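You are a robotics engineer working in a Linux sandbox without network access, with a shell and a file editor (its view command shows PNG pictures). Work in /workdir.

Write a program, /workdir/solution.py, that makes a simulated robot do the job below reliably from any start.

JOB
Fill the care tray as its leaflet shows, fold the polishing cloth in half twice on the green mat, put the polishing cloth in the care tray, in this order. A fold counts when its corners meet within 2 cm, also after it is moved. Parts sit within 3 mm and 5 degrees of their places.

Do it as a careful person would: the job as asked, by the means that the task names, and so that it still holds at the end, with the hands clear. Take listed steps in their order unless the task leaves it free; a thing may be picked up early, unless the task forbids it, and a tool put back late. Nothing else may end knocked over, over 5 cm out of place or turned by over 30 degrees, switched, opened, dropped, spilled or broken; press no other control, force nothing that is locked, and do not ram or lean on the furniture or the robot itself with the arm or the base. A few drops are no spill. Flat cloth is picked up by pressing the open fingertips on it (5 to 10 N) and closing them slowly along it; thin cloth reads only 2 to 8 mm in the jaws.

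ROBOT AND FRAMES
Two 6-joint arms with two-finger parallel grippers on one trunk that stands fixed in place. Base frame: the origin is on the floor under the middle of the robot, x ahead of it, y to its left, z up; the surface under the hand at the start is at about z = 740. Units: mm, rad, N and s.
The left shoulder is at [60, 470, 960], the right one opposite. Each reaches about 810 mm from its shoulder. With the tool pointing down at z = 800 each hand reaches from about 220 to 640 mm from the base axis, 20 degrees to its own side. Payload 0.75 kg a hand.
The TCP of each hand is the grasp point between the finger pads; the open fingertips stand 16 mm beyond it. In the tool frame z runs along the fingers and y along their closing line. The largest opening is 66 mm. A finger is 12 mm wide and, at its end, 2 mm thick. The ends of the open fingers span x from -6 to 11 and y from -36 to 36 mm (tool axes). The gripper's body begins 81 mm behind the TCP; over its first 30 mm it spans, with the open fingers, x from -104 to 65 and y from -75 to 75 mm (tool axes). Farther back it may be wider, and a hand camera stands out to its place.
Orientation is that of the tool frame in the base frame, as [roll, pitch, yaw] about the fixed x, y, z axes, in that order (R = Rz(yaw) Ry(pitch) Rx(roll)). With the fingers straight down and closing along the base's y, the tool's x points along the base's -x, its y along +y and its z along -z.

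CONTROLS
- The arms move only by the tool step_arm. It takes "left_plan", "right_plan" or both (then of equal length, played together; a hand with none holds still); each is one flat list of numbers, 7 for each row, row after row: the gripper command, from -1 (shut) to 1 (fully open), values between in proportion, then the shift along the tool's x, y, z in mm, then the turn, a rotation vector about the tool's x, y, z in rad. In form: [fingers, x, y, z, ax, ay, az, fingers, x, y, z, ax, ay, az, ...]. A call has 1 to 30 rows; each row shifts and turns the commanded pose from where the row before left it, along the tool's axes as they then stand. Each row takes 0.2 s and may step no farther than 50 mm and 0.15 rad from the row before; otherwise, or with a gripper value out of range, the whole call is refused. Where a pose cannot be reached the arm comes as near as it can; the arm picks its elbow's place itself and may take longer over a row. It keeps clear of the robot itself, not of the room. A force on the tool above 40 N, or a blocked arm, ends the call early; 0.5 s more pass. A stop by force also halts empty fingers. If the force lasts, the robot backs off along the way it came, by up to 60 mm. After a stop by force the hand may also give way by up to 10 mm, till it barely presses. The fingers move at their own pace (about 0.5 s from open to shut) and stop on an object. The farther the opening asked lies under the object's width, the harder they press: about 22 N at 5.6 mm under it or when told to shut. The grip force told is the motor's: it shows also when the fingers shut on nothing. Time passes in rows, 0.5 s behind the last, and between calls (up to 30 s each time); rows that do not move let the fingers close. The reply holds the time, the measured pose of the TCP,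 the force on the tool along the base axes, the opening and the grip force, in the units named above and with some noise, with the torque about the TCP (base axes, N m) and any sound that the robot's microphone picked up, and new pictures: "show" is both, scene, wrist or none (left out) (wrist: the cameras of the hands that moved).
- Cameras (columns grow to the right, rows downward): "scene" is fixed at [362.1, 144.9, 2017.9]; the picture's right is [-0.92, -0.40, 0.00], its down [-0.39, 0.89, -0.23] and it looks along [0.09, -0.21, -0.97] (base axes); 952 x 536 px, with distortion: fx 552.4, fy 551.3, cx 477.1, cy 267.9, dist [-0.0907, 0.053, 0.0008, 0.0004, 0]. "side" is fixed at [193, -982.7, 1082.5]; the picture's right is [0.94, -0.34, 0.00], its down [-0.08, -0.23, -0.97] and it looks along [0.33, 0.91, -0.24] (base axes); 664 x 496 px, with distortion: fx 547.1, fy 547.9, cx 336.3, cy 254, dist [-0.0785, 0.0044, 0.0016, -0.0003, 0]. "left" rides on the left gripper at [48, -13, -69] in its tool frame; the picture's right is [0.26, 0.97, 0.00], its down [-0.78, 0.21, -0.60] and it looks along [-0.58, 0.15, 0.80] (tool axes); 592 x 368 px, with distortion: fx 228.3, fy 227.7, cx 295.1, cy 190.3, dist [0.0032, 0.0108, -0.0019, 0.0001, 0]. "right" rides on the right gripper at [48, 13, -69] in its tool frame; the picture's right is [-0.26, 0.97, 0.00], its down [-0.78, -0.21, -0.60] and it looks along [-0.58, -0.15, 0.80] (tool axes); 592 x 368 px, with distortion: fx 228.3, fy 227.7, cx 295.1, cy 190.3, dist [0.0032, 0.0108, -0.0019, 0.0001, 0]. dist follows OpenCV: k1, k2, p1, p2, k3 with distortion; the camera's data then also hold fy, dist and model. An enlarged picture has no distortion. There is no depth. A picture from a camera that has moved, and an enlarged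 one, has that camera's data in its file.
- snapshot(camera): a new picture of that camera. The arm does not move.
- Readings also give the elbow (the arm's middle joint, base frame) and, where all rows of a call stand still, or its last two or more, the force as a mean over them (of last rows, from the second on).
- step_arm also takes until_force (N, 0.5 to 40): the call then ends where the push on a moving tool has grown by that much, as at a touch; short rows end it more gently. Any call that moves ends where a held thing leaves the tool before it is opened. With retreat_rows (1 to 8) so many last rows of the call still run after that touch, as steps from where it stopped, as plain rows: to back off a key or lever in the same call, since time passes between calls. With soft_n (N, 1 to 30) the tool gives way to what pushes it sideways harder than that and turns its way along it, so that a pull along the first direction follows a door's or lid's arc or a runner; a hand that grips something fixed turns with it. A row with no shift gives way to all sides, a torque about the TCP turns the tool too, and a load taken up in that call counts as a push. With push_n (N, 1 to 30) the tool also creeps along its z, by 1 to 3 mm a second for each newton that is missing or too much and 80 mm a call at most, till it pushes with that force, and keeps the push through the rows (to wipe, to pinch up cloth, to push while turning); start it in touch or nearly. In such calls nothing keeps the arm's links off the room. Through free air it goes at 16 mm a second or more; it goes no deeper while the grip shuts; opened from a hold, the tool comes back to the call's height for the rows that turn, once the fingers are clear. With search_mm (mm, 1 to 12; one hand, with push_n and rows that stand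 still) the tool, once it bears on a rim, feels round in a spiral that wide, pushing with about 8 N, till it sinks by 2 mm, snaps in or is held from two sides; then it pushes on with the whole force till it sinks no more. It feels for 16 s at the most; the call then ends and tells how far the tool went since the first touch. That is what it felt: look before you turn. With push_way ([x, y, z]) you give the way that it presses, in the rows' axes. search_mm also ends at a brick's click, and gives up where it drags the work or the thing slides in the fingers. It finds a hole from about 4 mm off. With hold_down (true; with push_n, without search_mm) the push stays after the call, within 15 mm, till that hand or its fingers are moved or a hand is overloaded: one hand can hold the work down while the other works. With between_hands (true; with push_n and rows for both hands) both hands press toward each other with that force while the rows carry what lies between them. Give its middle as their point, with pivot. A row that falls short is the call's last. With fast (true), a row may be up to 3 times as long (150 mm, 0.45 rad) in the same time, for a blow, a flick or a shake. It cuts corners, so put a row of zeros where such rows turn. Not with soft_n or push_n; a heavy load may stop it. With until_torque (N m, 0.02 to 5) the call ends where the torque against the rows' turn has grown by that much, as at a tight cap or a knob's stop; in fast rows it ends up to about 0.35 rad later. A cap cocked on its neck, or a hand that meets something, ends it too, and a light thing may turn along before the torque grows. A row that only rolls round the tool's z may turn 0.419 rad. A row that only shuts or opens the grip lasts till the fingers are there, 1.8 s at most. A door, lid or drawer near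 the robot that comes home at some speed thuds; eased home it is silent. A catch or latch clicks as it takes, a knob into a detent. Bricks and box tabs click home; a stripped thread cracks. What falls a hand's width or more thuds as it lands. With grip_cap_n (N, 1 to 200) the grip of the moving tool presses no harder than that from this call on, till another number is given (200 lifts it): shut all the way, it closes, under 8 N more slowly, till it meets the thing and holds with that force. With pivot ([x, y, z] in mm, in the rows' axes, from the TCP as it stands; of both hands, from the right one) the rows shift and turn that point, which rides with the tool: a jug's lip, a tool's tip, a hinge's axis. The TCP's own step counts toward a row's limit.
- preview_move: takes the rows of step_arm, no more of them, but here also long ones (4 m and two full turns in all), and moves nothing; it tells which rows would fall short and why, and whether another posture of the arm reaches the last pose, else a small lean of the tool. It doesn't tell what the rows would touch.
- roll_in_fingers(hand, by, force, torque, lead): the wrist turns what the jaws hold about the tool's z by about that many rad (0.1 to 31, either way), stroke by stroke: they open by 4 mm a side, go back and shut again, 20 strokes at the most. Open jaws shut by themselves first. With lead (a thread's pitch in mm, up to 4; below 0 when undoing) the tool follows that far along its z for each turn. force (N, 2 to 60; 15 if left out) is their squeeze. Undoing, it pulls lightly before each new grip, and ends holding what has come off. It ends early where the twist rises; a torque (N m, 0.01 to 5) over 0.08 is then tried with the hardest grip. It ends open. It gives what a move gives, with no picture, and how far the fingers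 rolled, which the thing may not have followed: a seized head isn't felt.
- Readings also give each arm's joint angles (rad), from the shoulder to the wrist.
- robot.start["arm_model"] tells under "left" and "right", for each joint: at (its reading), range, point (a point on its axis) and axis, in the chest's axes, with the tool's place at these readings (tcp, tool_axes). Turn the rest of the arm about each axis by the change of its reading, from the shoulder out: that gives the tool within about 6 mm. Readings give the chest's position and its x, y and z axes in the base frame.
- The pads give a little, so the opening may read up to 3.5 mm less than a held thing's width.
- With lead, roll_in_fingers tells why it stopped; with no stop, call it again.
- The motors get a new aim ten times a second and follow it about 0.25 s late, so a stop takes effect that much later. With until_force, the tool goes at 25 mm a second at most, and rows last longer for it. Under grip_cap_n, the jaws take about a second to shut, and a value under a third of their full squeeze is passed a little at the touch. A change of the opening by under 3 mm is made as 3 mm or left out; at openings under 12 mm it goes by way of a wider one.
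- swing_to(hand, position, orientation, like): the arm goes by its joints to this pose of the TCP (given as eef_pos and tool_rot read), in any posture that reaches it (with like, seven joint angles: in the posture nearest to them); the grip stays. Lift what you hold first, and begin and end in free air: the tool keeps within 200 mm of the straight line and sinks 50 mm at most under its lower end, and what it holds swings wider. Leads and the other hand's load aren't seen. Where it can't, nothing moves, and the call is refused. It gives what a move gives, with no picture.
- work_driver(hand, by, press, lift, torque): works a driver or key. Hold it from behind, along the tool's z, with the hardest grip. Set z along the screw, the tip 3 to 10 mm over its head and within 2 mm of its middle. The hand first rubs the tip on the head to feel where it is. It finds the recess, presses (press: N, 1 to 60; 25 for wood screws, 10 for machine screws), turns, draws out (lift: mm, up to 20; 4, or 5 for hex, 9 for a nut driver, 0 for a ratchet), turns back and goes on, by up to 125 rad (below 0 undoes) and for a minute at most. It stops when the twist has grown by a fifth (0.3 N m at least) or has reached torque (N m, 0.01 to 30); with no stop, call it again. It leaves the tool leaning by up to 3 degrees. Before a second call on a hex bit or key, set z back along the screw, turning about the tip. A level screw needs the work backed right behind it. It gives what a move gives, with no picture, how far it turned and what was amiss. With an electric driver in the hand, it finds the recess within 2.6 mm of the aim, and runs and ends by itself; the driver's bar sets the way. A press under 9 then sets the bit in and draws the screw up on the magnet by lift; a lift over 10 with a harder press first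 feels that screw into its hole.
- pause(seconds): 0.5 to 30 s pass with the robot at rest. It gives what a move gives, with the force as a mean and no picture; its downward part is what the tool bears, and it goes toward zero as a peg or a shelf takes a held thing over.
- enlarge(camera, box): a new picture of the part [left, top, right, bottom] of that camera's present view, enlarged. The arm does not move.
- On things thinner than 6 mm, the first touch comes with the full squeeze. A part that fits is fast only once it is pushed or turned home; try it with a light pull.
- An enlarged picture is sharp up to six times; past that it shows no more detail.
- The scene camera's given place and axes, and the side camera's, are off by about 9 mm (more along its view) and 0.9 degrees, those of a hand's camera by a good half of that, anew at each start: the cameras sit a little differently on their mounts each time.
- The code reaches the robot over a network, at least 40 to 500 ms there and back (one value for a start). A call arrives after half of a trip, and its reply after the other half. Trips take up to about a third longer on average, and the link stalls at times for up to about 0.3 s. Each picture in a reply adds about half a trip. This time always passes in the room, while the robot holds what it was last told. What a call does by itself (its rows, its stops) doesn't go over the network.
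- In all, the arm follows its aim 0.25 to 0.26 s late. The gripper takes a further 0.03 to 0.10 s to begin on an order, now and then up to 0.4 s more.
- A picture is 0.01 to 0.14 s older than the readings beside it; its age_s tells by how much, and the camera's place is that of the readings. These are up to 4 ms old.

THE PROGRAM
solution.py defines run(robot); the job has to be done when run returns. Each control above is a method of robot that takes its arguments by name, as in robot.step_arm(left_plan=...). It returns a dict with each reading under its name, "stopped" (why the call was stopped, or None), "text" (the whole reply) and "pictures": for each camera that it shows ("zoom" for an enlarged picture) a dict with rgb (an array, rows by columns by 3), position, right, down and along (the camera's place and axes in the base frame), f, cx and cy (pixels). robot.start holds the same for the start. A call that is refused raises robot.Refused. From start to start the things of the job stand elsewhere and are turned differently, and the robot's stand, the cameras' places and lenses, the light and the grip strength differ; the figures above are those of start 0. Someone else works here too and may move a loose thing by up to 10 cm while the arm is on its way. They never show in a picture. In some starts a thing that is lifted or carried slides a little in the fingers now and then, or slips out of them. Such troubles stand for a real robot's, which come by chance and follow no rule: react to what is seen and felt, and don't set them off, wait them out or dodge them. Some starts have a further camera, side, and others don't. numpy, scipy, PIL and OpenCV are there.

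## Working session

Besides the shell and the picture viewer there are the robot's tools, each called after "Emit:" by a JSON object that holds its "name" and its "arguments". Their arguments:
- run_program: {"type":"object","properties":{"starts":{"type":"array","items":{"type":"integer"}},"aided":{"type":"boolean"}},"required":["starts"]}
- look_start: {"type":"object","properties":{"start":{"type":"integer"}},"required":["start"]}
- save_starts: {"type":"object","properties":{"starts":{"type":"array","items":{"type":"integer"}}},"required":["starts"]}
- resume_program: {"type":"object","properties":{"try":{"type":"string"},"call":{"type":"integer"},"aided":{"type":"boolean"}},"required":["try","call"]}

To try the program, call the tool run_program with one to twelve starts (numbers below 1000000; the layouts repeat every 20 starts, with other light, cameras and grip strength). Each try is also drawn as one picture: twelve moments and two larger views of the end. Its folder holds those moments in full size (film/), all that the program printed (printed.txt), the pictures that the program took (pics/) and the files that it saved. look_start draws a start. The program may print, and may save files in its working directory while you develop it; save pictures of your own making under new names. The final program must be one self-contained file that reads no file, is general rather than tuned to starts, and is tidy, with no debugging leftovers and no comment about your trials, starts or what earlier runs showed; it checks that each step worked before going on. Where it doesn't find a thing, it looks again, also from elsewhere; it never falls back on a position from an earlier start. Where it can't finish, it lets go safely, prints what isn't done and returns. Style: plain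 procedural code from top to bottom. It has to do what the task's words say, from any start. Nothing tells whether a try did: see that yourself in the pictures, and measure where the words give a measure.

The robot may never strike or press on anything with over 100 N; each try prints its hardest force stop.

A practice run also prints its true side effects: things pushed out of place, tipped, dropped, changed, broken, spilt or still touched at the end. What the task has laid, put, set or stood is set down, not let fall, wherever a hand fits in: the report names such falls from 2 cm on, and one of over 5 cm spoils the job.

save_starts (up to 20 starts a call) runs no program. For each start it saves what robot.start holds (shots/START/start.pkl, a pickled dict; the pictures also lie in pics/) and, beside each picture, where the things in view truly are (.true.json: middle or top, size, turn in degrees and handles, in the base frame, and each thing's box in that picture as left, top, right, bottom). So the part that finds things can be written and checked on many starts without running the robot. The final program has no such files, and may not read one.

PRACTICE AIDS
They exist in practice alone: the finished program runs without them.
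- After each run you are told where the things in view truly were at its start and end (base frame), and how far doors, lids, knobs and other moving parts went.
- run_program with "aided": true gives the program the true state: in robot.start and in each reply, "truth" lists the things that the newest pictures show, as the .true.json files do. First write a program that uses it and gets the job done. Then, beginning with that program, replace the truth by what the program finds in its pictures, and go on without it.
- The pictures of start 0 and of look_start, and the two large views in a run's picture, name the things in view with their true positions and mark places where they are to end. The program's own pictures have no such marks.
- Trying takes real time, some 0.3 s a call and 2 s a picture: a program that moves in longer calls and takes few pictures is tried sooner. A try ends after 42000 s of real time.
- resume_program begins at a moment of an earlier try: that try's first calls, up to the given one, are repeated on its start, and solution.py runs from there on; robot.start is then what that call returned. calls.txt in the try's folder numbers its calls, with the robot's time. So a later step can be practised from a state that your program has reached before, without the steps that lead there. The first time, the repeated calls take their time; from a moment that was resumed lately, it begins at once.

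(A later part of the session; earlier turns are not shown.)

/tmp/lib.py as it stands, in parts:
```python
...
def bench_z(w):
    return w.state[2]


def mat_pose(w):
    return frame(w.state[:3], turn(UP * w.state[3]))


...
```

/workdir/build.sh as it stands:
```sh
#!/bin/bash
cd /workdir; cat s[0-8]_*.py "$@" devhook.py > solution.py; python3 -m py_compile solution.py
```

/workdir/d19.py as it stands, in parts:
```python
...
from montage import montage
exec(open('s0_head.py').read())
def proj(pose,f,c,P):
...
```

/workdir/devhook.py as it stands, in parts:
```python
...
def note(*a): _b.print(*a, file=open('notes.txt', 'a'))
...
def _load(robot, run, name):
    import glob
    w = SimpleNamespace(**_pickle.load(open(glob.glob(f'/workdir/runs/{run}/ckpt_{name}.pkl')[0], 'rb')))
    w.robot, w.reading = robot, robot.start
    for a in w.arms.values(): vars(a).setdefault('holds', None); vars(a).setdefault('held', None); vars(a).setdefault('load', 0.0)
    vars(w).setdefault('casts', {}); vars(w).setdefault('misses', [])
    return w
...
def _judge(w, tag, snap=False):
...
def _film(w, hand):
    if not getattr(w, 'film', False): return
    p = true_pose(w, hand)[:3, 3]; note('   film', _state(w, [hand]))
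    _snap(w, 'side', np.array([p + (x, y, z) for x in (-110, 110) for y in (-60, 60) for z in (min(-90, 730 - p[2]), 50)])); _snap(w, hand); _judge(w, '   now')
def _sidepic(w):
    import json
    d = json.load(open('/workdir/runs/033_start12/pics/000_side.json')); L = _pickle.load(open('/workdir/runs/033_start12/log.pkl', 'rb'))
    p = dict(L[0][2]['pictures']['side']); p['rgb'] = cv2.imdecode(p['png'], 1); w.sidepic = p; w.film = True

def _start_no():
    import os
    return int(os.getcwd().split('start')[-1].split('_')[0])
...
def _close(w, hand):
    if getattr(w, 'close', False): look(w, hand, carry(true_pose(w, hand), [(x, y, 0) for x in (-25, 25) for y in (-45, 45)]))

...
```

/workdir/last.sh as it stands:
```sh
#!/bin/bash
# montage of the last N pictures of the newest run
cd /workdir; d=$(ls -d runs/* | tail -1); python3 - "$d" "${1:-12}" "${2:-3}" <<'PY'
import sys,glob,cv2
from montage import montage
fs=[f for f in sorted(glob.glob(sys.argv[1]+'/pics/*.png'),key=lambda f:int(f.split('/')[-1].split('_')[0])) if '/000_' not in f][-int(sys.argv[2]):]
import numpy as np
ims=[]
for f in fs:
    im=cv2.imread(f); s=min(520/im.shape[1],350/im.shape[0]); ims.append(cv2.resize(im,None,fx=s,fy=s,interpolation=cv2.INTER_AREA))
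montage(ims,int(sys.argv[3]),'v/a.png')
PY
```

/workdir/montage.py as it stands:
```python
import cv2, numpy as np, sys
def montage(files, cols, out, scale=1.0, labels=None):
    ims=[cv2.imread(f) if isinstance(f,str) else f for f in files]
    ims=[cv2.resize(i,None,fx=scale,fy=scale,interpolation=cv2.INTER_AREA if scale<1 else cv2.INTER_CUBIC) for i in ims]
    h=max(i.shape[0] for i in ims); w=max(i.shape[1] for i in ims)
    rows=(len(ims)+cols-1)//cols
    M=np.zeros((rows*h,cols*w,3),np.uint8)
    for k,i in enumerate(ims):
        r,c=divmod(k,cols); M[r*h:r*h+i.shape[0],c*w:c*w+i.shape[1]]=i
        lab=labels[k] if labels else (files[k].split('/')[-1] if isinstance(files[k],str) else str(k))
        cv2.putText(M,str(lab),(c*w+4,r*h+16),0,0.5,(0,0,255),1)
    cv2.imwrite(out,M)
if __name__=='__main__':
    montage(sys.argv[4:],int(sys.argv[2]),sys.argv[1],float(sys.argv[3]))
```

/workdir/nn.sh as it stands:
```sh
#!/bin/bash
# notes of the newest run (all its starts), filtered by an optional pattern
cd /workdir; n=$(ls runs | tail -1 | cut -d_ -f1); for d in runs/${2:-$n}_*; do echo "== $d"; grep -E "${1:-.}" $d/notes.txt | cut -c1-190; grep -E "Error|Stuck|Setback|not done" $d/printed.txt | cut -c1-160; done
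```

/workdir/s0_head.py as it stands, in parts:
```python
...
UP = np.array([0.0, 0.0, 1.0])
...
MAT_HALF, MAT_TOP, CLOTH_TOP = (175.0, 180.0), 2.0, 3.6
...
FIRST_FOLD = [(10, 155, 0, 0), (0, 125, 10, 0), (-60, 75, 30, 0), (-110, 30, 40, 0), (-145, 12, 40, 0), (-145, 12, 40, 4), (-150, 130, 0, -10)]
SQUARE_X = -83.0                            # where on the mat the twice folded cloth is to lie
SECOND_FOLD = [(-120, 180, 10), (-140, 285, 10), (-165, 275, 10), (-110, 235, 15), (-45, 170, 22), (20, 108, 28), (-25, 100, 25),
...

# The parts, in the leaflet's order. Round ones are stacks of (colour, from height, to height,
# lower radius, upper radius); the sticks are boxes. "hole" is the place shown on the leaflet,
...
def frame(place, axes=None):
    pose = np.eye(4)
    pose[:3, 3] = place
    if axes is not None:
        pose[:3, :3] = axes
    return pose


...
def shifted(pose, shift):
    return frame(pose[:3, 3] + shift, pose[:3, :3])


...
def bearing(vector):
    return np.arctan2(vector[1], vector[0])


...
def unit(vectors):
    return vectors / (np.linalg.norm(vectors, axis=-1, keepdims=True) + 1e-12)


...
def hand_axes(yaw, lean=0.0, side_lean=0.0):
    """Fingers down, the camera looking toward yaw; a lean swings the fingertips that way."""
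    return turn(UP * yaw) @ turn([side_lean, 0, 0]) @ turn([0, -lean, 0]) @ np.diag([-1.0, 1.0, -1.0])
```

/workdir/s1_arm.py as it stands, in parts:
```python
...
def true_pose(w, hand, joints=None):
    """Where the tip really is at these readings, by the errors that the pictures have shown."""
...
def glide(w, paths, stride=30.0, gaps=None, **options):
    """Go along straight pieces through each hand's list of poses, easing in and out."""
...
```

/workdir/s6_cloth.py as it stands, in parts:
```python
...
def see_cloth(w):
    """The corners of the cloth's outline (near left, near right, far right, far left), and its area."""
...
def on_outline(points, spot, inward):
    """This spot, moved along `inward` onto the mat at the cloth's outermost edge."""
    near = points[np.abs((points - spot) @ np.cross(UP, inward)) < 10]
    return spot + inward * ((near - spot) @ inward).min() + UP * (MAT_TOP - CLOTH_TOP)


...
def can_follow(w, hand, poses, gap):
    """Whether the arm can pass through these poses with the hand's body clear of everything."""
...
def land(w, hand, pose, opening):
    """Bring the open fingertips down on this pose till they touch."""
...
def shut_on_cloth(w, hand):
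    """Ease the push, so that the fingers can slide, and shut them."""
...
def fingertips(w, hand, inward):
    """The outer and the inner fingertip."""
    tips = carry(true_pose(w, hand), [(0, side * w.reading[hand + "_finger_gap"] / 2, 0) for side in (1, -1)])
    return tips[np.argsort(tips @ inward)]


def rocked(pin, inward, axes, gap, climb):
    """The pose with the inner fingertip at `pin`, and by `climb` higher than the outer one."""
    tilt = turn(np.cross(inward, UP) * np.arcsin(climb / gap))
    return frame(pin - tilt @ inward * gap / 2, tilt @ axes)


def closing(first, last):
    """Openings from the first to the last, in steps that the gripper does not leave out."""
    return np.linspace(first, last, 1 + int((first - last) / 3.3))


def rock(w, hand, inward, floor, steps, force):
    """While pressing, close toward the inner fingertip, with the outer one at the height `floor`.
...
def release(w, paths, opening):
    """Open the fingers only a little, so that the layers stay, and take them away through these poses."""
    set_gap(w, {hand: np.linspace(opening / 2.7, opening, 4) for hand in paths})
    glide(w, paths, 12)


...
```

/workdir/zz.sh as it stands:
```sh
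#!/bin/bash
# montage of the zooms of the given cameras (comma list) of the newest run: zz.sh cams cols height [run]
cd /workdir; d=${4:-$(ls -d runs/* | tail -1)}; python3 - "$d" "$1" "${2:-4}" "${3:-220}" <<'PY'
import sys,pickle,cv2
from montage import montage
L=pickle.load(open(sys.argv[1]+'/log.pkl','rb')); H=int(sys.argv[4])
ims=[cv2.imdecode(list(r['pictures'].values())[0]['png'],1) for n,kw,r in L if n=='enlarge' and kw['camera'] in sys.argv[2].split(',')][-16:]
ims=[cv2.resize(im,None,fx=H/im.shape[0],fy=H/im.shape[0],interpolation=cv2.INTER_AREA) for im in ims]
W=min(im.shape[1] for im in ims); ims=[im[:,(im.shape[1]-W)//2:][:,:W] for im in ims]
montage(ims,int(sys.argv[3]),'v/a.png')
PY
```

Emit:
{"name": "resume_program", "arguments": {"try": "047_start12", "call": 72, "aided": true}}

```text
start 12: the program ran to its end; ended at 228 s after 31 calls; force stops 0; side effects: none; picture: runs/069_start12/film.png
truly, at the start (base frame, mm): polish tin middle [421.0, 244.0, 758.0], turned 155.0 degrees; oil bottle middle [331.0, 229.0, 784.0], turned -67.0 degrees; wax brush middle [479.0, 377.0, 781.0], turned -111.0 degrees; beech touch up pen middle [500.0, 220.0, 792.0], turned -90.0 degrees; white touch up pen middle [500.0, 300.0, 792.0], turned -90.0 degrees; beech filler stick middle [665.0, 277.0, 770.0], turned -81.0 degrees; white filler stick middle [698.0, 192.0, 770.0], turned -148.0 degrees; polishing cloth middle [475.0, -19.0, 744.0], its own corners [[323.0, 108.0, 743.0], [340.0, -169.0, 743.0], [626.0, -137.0, 743.0], [611.0, 118.0, 743.0]], 94% lying open; green mat top [470.0, -15.0, 742.0], turned -90.0 degrees; care tray top [526.0, -320.0, 744.0], turned -90.0 degrees; care tray middle [470.0, -320.0, 755.0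], turned -90.0 degrees; small drawer box middle [570.0, 580.0, 762.0], turned -90.0 degrees
truly, at the end (base frame, mm): polish tin middle [421.0, 244.0, 758.0], turned 155.0 degrees; oil bottle middle [331.0, 229.0, 784.0], turned -67.0 degrees; wax brush middle [479.0, 377.0, 781.0], turned -111.0 degrees; beech touch up pen middle [500.0, 220.0, 792.0], turned -90.0 degrees; white touch up pen middle [500.0, 300.0, 792.0], turned -90.0 degrees; beech filler stick middle [665.0, 277.0, 770.0], turned -81.0 degrees; white filler stick middle [698.0, 192.0, 770.0], turned -148.0 degrees; polishing cloth middle [376.0, -111.0, 755.0], its own corners [[422.0, -178.0, 744.0], [420.0, -147.0, 743.0], [435.0, -160.0, 743.0], [413.0, -168.0, 743.0]], 24% lying open; green mat top [470.0, -15.0, 742.0], turned -90.0 degrees; care tray top [526.0, -320.0, 744.0], turned -90.0 degrees; riser side middle [365.0, -630.0, 780.0], turned 90.0 degrees; riser divider middle [435.0, -630.0, 780.0], turned 90.0 degrees; riser side middle [505.0, -630.0, 780.0], turned 90.0 degrees; care tray middle [470.0, -320.0, 755.0], turned -90.0 degrees; small drawer box middle [570.0, 580.0, 762.0], turned -90.0 degrees
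cpu 1.6
```

```bash
cd /workdir && ./nn.sh; ./last.sh 12 4
```

```text
== runs/069_start12
   cloth [[-163, 164], [-159, -123], [-17, -121], [-19, 168]] area 421
FOLD1 gaps 2 3 [0, -1, -2] [-1, -3, -1] top 747.0
fold 2: lean 0.0
   landed [-5.1 44.6] [4.4 3.8] 4.3
   felt [-4.1 44.9] [4.1 3.7] 8.3
   jog 1.8 [ 3.1 39.6] [1.9 6.1] 12.8
   !! 10 stopped in row 14 (right hand): the held thing left the tool; the commanded pose is now the measured one
   swept [33.7 46.4] [2.4 6.4] 2.9
   shut 4.7 23
   lifted 4.3 23
   skid [ 1.1 -0.  -0. ]
   film r: p[ 390.4 -184.7 1015. ] F[4.  1.7 0.4] gap 4.3 23.9
   now worst 277 from FR: NR [-10, -8, -12] NL [-21, 39, -273] FL [-29, 36, -269] top 1030.0
   film r: p[389.4   0.6 846.4] F[-2.6 -3.6  0. ] gap 4.3 22.7
   now worst 182 from FR: NR [-9, -5, -9] NL [-17, -146, -107] FL [-29, -141, -108] top 858.0
   film r: p[394.  -45.5 838.4] F[ 4.2  3.4 -1.2] gap 4.3 22.7
   now worst 140 from FR: NR [-8, -2, -12] NL [-21, -99, -97] FL [-33, -94, -98] top 851.0
   lower edge [-101.5 -148.6] yaw -24.3 width 116.0 bow -16.0
   laid [-1.  2.  2.] 4.3
   film r: p[ 389.9 -128.6  757.9] F[0.9 0.8 1.9] gap 4.3 22.8
   now worst 27 from FR: NR [-13, 15, 0] NL [-5, -11, 2] FL [-17, -6, 0] top 784.0
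checkpoint fold2 after call 99
   cloth [[-132, -17], [-179, -135], [-49, -165], [-16, -47]] area 180
FOLD2 worst 31 from FR: NR [-15, 13, 0] NL [-13, -18, 1] FL [-22, -8, 0] top 786.0
```

View /workdir/v/a.png

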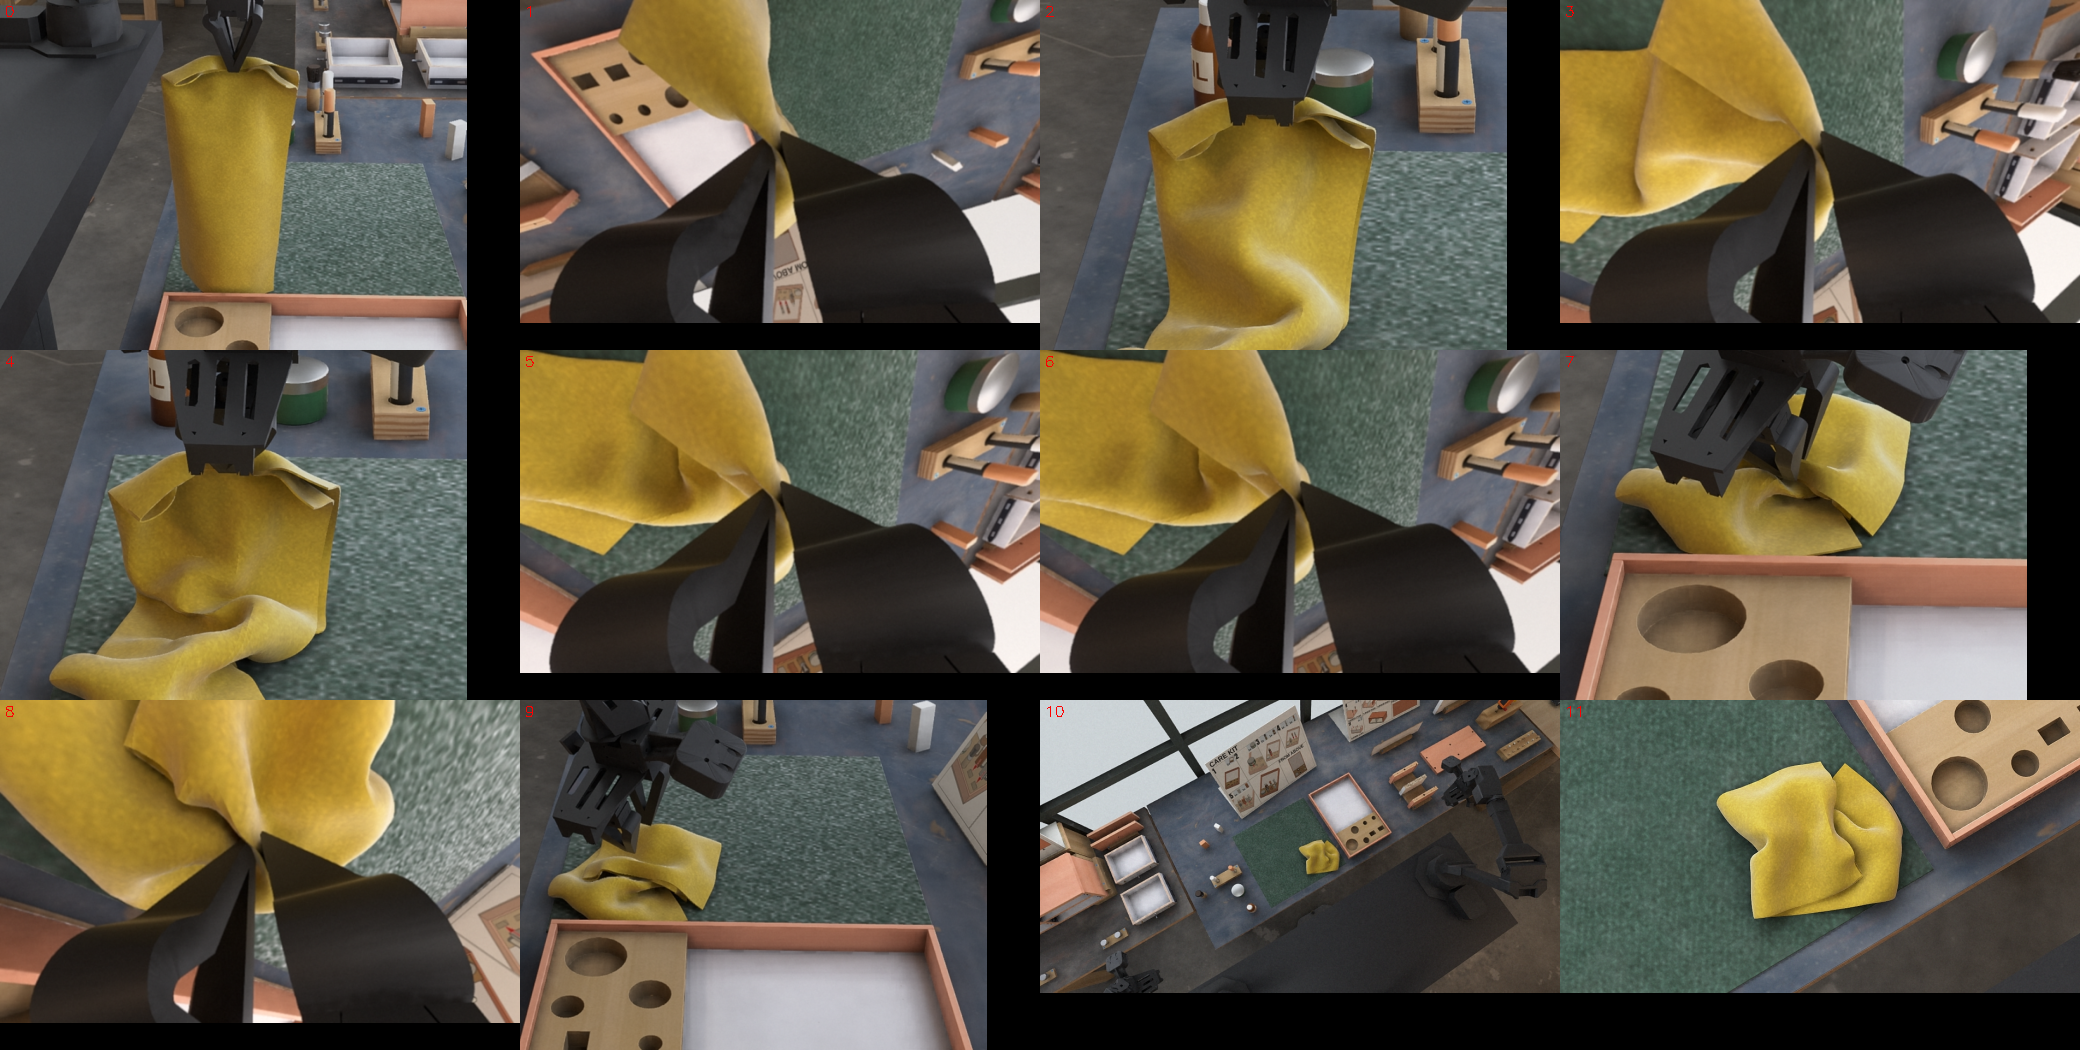

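```bash
cd /workdir && cp s6_cloth.py old_s6_069_drape.txt && cp old_s6_068.txt s6_cloth.py
python3 - <<'EOF'
h=open('s0_head.py').read()
a=h.index("SQUARE_X = -83.0"); b=h.index("# The parts, in the leaflet's")
h=h[:a]+"\n"+h[b:]
open('s0_head.py','w').write(h)
EOF
sed -n 38,48p s0_head.py; grep checkpoint runs/06[2-8]_*/notes.txt | grep fold2
cat > q9.py <<'EOF'
def loop_way(w, edge, inward, goal, opening, depth):
    yaw = bearing(inward) + np.pi / 2
    lifts = [(20, 45, 0), (45, 100, 6), (50, 160, 10)]
    steps = [(-60, 160, 0), (-62, 108, 0), (-30, 72, 0), (8, 46, 0), (38, 28, 0), (36, 9, 0)]
    for lean in np.radians([0, 6, 12, 18, 24, 30, 38]):
        axes = hand_axes(yaw, lean)
        poses = [rocked(edge + inward * depth + UP * 2.8, inward, axes, opening, 2.3)] + [
            frame(edge + along * inward + UP * z, hand_axes(yaw, lean, np.radians(tilt))) for along, z, tilt in lifts] + [
            goal @ frame((0, y, z), hand_axes(0, lean, np.radians(tilt))) for y, z, tilt in steps]
        if can_follow(w, "right", poses, opening):
            return lean, poses
    return np.inf, None


def take_loop(w, hand, first, inward, opening):
    land(w, hand, first, opening)
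    u0 = first[:3, 3] @ inward + opening / 2
    where = lambda tag: note('  ', tag, (fingertips(w, hand, inward) @ inward - u0).round(1), (fingertips(w, hand, inward)[:, 2] - bench_z(w) - MAT_TOP).round(1), w.reading[hand + '_force'][2]) or _close(w, hand)
    where('landed')
    gaps = [opening] + list(closing(opening, 14.6)) + [14.6]
    steps = [(gap, 2.6 + np.interp(gap, (14.6, 18, 22), (2.5, 0.8, 0)), min(3, 1.0 * k)) for k, gap in enumerate(gaps)]
    rock(w, hand, inward, fingertips(w, hand, inward)[1, 2] - 2.6, steps, 8.0)
    where('swept')
    shut_on_cloth(w, hand)
    _close(w, hand)
    glide(w, {hand: [shifted(true_pose(w, hand), UP * 15 + inward * 4)]}, 8)
    note('   lifted', w.reading[hand + '_finger_gap'], round(w.reading[hand + '_finger_force']))


def relay(w, depth=35, opening=48):
    corners, points = see_cloth(w); _judge(w, 'FOLD2')
    inward = unit(corners[2] - corners[3] + corners[1] - corners[0])
    edge = on_outline(points, corners[[0, 3]].mean(0), inward)
    lean, poses = loop_way(w, edge, inward, mat_pose(w) @ frame((-83, -75, MAT_TOP)), opening, depth)
    note('loop: lean', np.degrees(lean).round())
    hand = 'right'
    take_loop(w, hand, poses[0], inward, opening)
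    glide(w, {hand: poses[1:5]}, 15); _film(w, hand)
    glide(w, {hand: poses[5:]}, 10); _film(w, hand)
    release(w, {hand: [shifted(true_pose(w, hand), UP * 60)]}, 32)


def run(robot):
    n = _start_no(); w = _load(robot, {12: '062_start12', 1: '068_start1'}[n], 'fold2')
    w.close = True
    if n == 12: _sidepic(w)
    relay(w); w.close = w.film = False
    relay(w); relay(w)
    see_cloth(w); _judge(w, 'FOLD2')
EOF
./build.sh q9.py
```

```text
SCOOP_DEPTH = 35.0                          # how far inside its edge the cloth is pinned for a scoop
NEAREST_CREASE = 348.0                      # the first crease lies at least that far ahead of the robot
FIRST_FOLD = [(10, 155, 0, 0), (0, 125, 10, 0), (-60, 75, 30, 0), (-110, 30, 40, 0), (-145, 12, 40, 0), (-145, 12, 40, 4), (-150, 130, 0, -10)]

# The parts, in the leaflet's order. Round ones are stacks of (colour, from height, to height,
# lower radius, upper radius); the sticks are boxes. "hole" is the place shown on the leaflet,
# "width" what goes into that hole, and "grips" the heights at which the fingertips may hold.
PARTS = {
    "polish tin": dict(hole=(-121, 66), width=50, height=36, grips=(31,), stack=[
        ("green", 0, 26, 25, 25), ("grey", 26, 35, 25.5, 25.5), ("white", 35, 35.1, 25.5, 25.5)]),
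    "wax brush": dict(hole=(-136, 4), width=24, height=82, grips=(34, 50), stack=[
runs/062_start12/notes.txt:checkpoint fold2 after call 95
runs/063_start1/notes.txt:checkpoint fold2 after call 93
runs/063_start15/notes.txt:checkpoint fold2 after call 93
runs/063_start7/notes.txt:checkpoint fold2 after call 95
runs/063_start8/notes.txt:checkpoint fold2 after call 90
runs/064_start1/notes.txt:checkpoint fold2 after call 86
runs/066_start1/notes.txt:checkpoint fold2 after call 86
runs/068_start1/notes.txt:checkpoint fold2 after call 88
```

Emit:
{"name": "resume_program", "arguments": {"try": "062_start12", "call": 95, "aided": true}}

```text
start 12: the program ran to its end; ended at 327 s after 49 calls; force stops 0; side effects: none; picture: runs/070_start12/film.png
truly, at the start (base frame, mm): polish tin middle [421.0, 244.0, 758.0], turned 155.0 degrees; oil bottle middle [331.0, 229.0, 784.0], turned -67.0 degrees; wax brush middle [479.0, 377.0, 781.0], turned -111.0 degrees; beech touch up pen middle [500.0, 220.0, 792.0], turned -90.0 degrees; white touch up pen middle [500.0, 300.0, 792.0], turned -90.0 degrees; beech filler stick middle [665.0, 277.0, 770.0], turned -81.0 degrees; white filler stick middle [698.0, 192.0, 770.0], turned -148.0 degrees; polishing cloth middle [475.0, -19.0, 744.0], its own corners [[323.0, 108.0, 743.0], [340.0, -169.0, 743.0], [626.0, -137.0, 743.0], [611.0, 118.0, 743.0]], 94% lying open; green mat top [470.0, -15.0, 742.0], turned -90.0 degrees; care tray top [526.0, -320.0, 744.0], turned -90.0 degrees; care tray middle [470.0, -320.0, 755.0], turned -90.0 degrees; small drawer box middle [570.0, 580.0, 762.0], turned -90.0 degrees
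truly, at the end (base frame, mm): polish tin middle [421.0, 244.0, 758.0], turned 155.0 degrees; oil bottle middle [331.0, 229.0, 784.0], turned -67.0 degrees; wax brush middle [479.0, 377.0, 781.0], turned -111.0 degrees; beech touch up pen middle [500.0, 220.0, 792.0], turned -90.0 degrees; white touch up pen middle [500.0, 300.0, 792.0], turned -90.0 degrees; beech filler stick middle [665.0, 277.0, 770.0], turned -81.0 degrees; white filler stick middle [698.0, 192.0, 770.0], turned -148.0 degrees; polishing cloth middle [368.0, -107.0, 758.0], its own corners [[455.0, -145.0, 755.0], [406.0, -128.0, 743.0], [361.0, -60.0, 746.0], [336.0, -148.0, 743.0]], 27% lying open; green mat top [470.0, -15.0, 742.0], turned -90.0 degrees; care tray top [526.0, -320.0, 744.0], turned -90.0 degrees; riser side middle [365.0, -630.0, 780.0], turned 90.0 degrees; riser divider middle [435.0, -630.0, 780.0], turned 90.0 degrees; riser side middle [505.0, -630.0, 780.0], turned 90.0 degrees; care tray middle [470.0, -320.0, 755.0], turned -90.0 degrees; small drawer box middle [570.0, 580.0, 762.0], turned -90.0 degrees
cpu 2.7
```

```bash
cd /workdir && ./nn.sh; ./zz.sh left,right,side,scene 4 260
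```

```text
== runs/070_start12
   cloth [[-160, 17], [-161, -121], [-22, -128], [-16, 17]] area 211
FOLD2 worst 10 from FR: NR [-1, -3, -2] NL [-3, 0, 6] FL [-5, -9, 2] top 762.0
loop: lean 0.0
   landed [-47.2   0.3] [5.7 8.2] 0.8
   !! 8 stopped in row 17 (right hand): the held thing left the tool; the commanded pose is now the measured one
   swept [-16.1  -3.3] [2.  4.3] 4.6
   shut 9.4 23
   lifted 8.6 23
   film r: p[ 391.4 -156.   903. ] F[ 3.9  3.3 -1. ] gap 8.6 22.5
   now worst 130 from FR: NR [-4, -102, 23] NL [-7, -125, 37] FL [-7, -44, 2] top 916.0
   film r: p[393.1 -58.3 749.8] F[0.9 0.5 1.3] gap 8.6 22.5
   now worst 113 from FR: NR [3, -99, 0] NL [-8, -112, 12] FL [-2, -48, 0] top 799.0
   cloth [[-143, -44], [-116, -171], [-55, -161], [-18, -47]] area 149
FOLD2 worst 117 from FR: NR [6, -96, 0] NL [-13, -116, 1] FL [-2, -47, 0] top 800.0
loop: lean 0.0
   landed [-48.9  -0.7] [4.8 7. ] 1.4
   swept [-11.7   0.9] [2.4 6.9] 5.7
   shut 4.3 23
   lifted 2.9 23
   cloth [[-167, -56], [-160, -172], [-66, -173], [-20, -18]] area 193
FOLD2 worst 86 from FR: NR [-8, -74, 4] NL [39, -74, 17] FL [-27, -80, 0] top 802.0
loop: lean 0.0
   landed [-52.2  -4. ] [2.6 4.2] 1.7
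   swept [-16.7  -3.5] [1.9 6.3] 7.9
   shut 4.3 23
   lifted 3.2 23
   cloth [[-191, -79], [-117, -196], [-13, -131], [-24, -6]] area 205
FOLD2 worst 127 from FR: NR [45, -68, -3] NL [93, -86, 9] FL [-26, -88, -3] top 801.0
```

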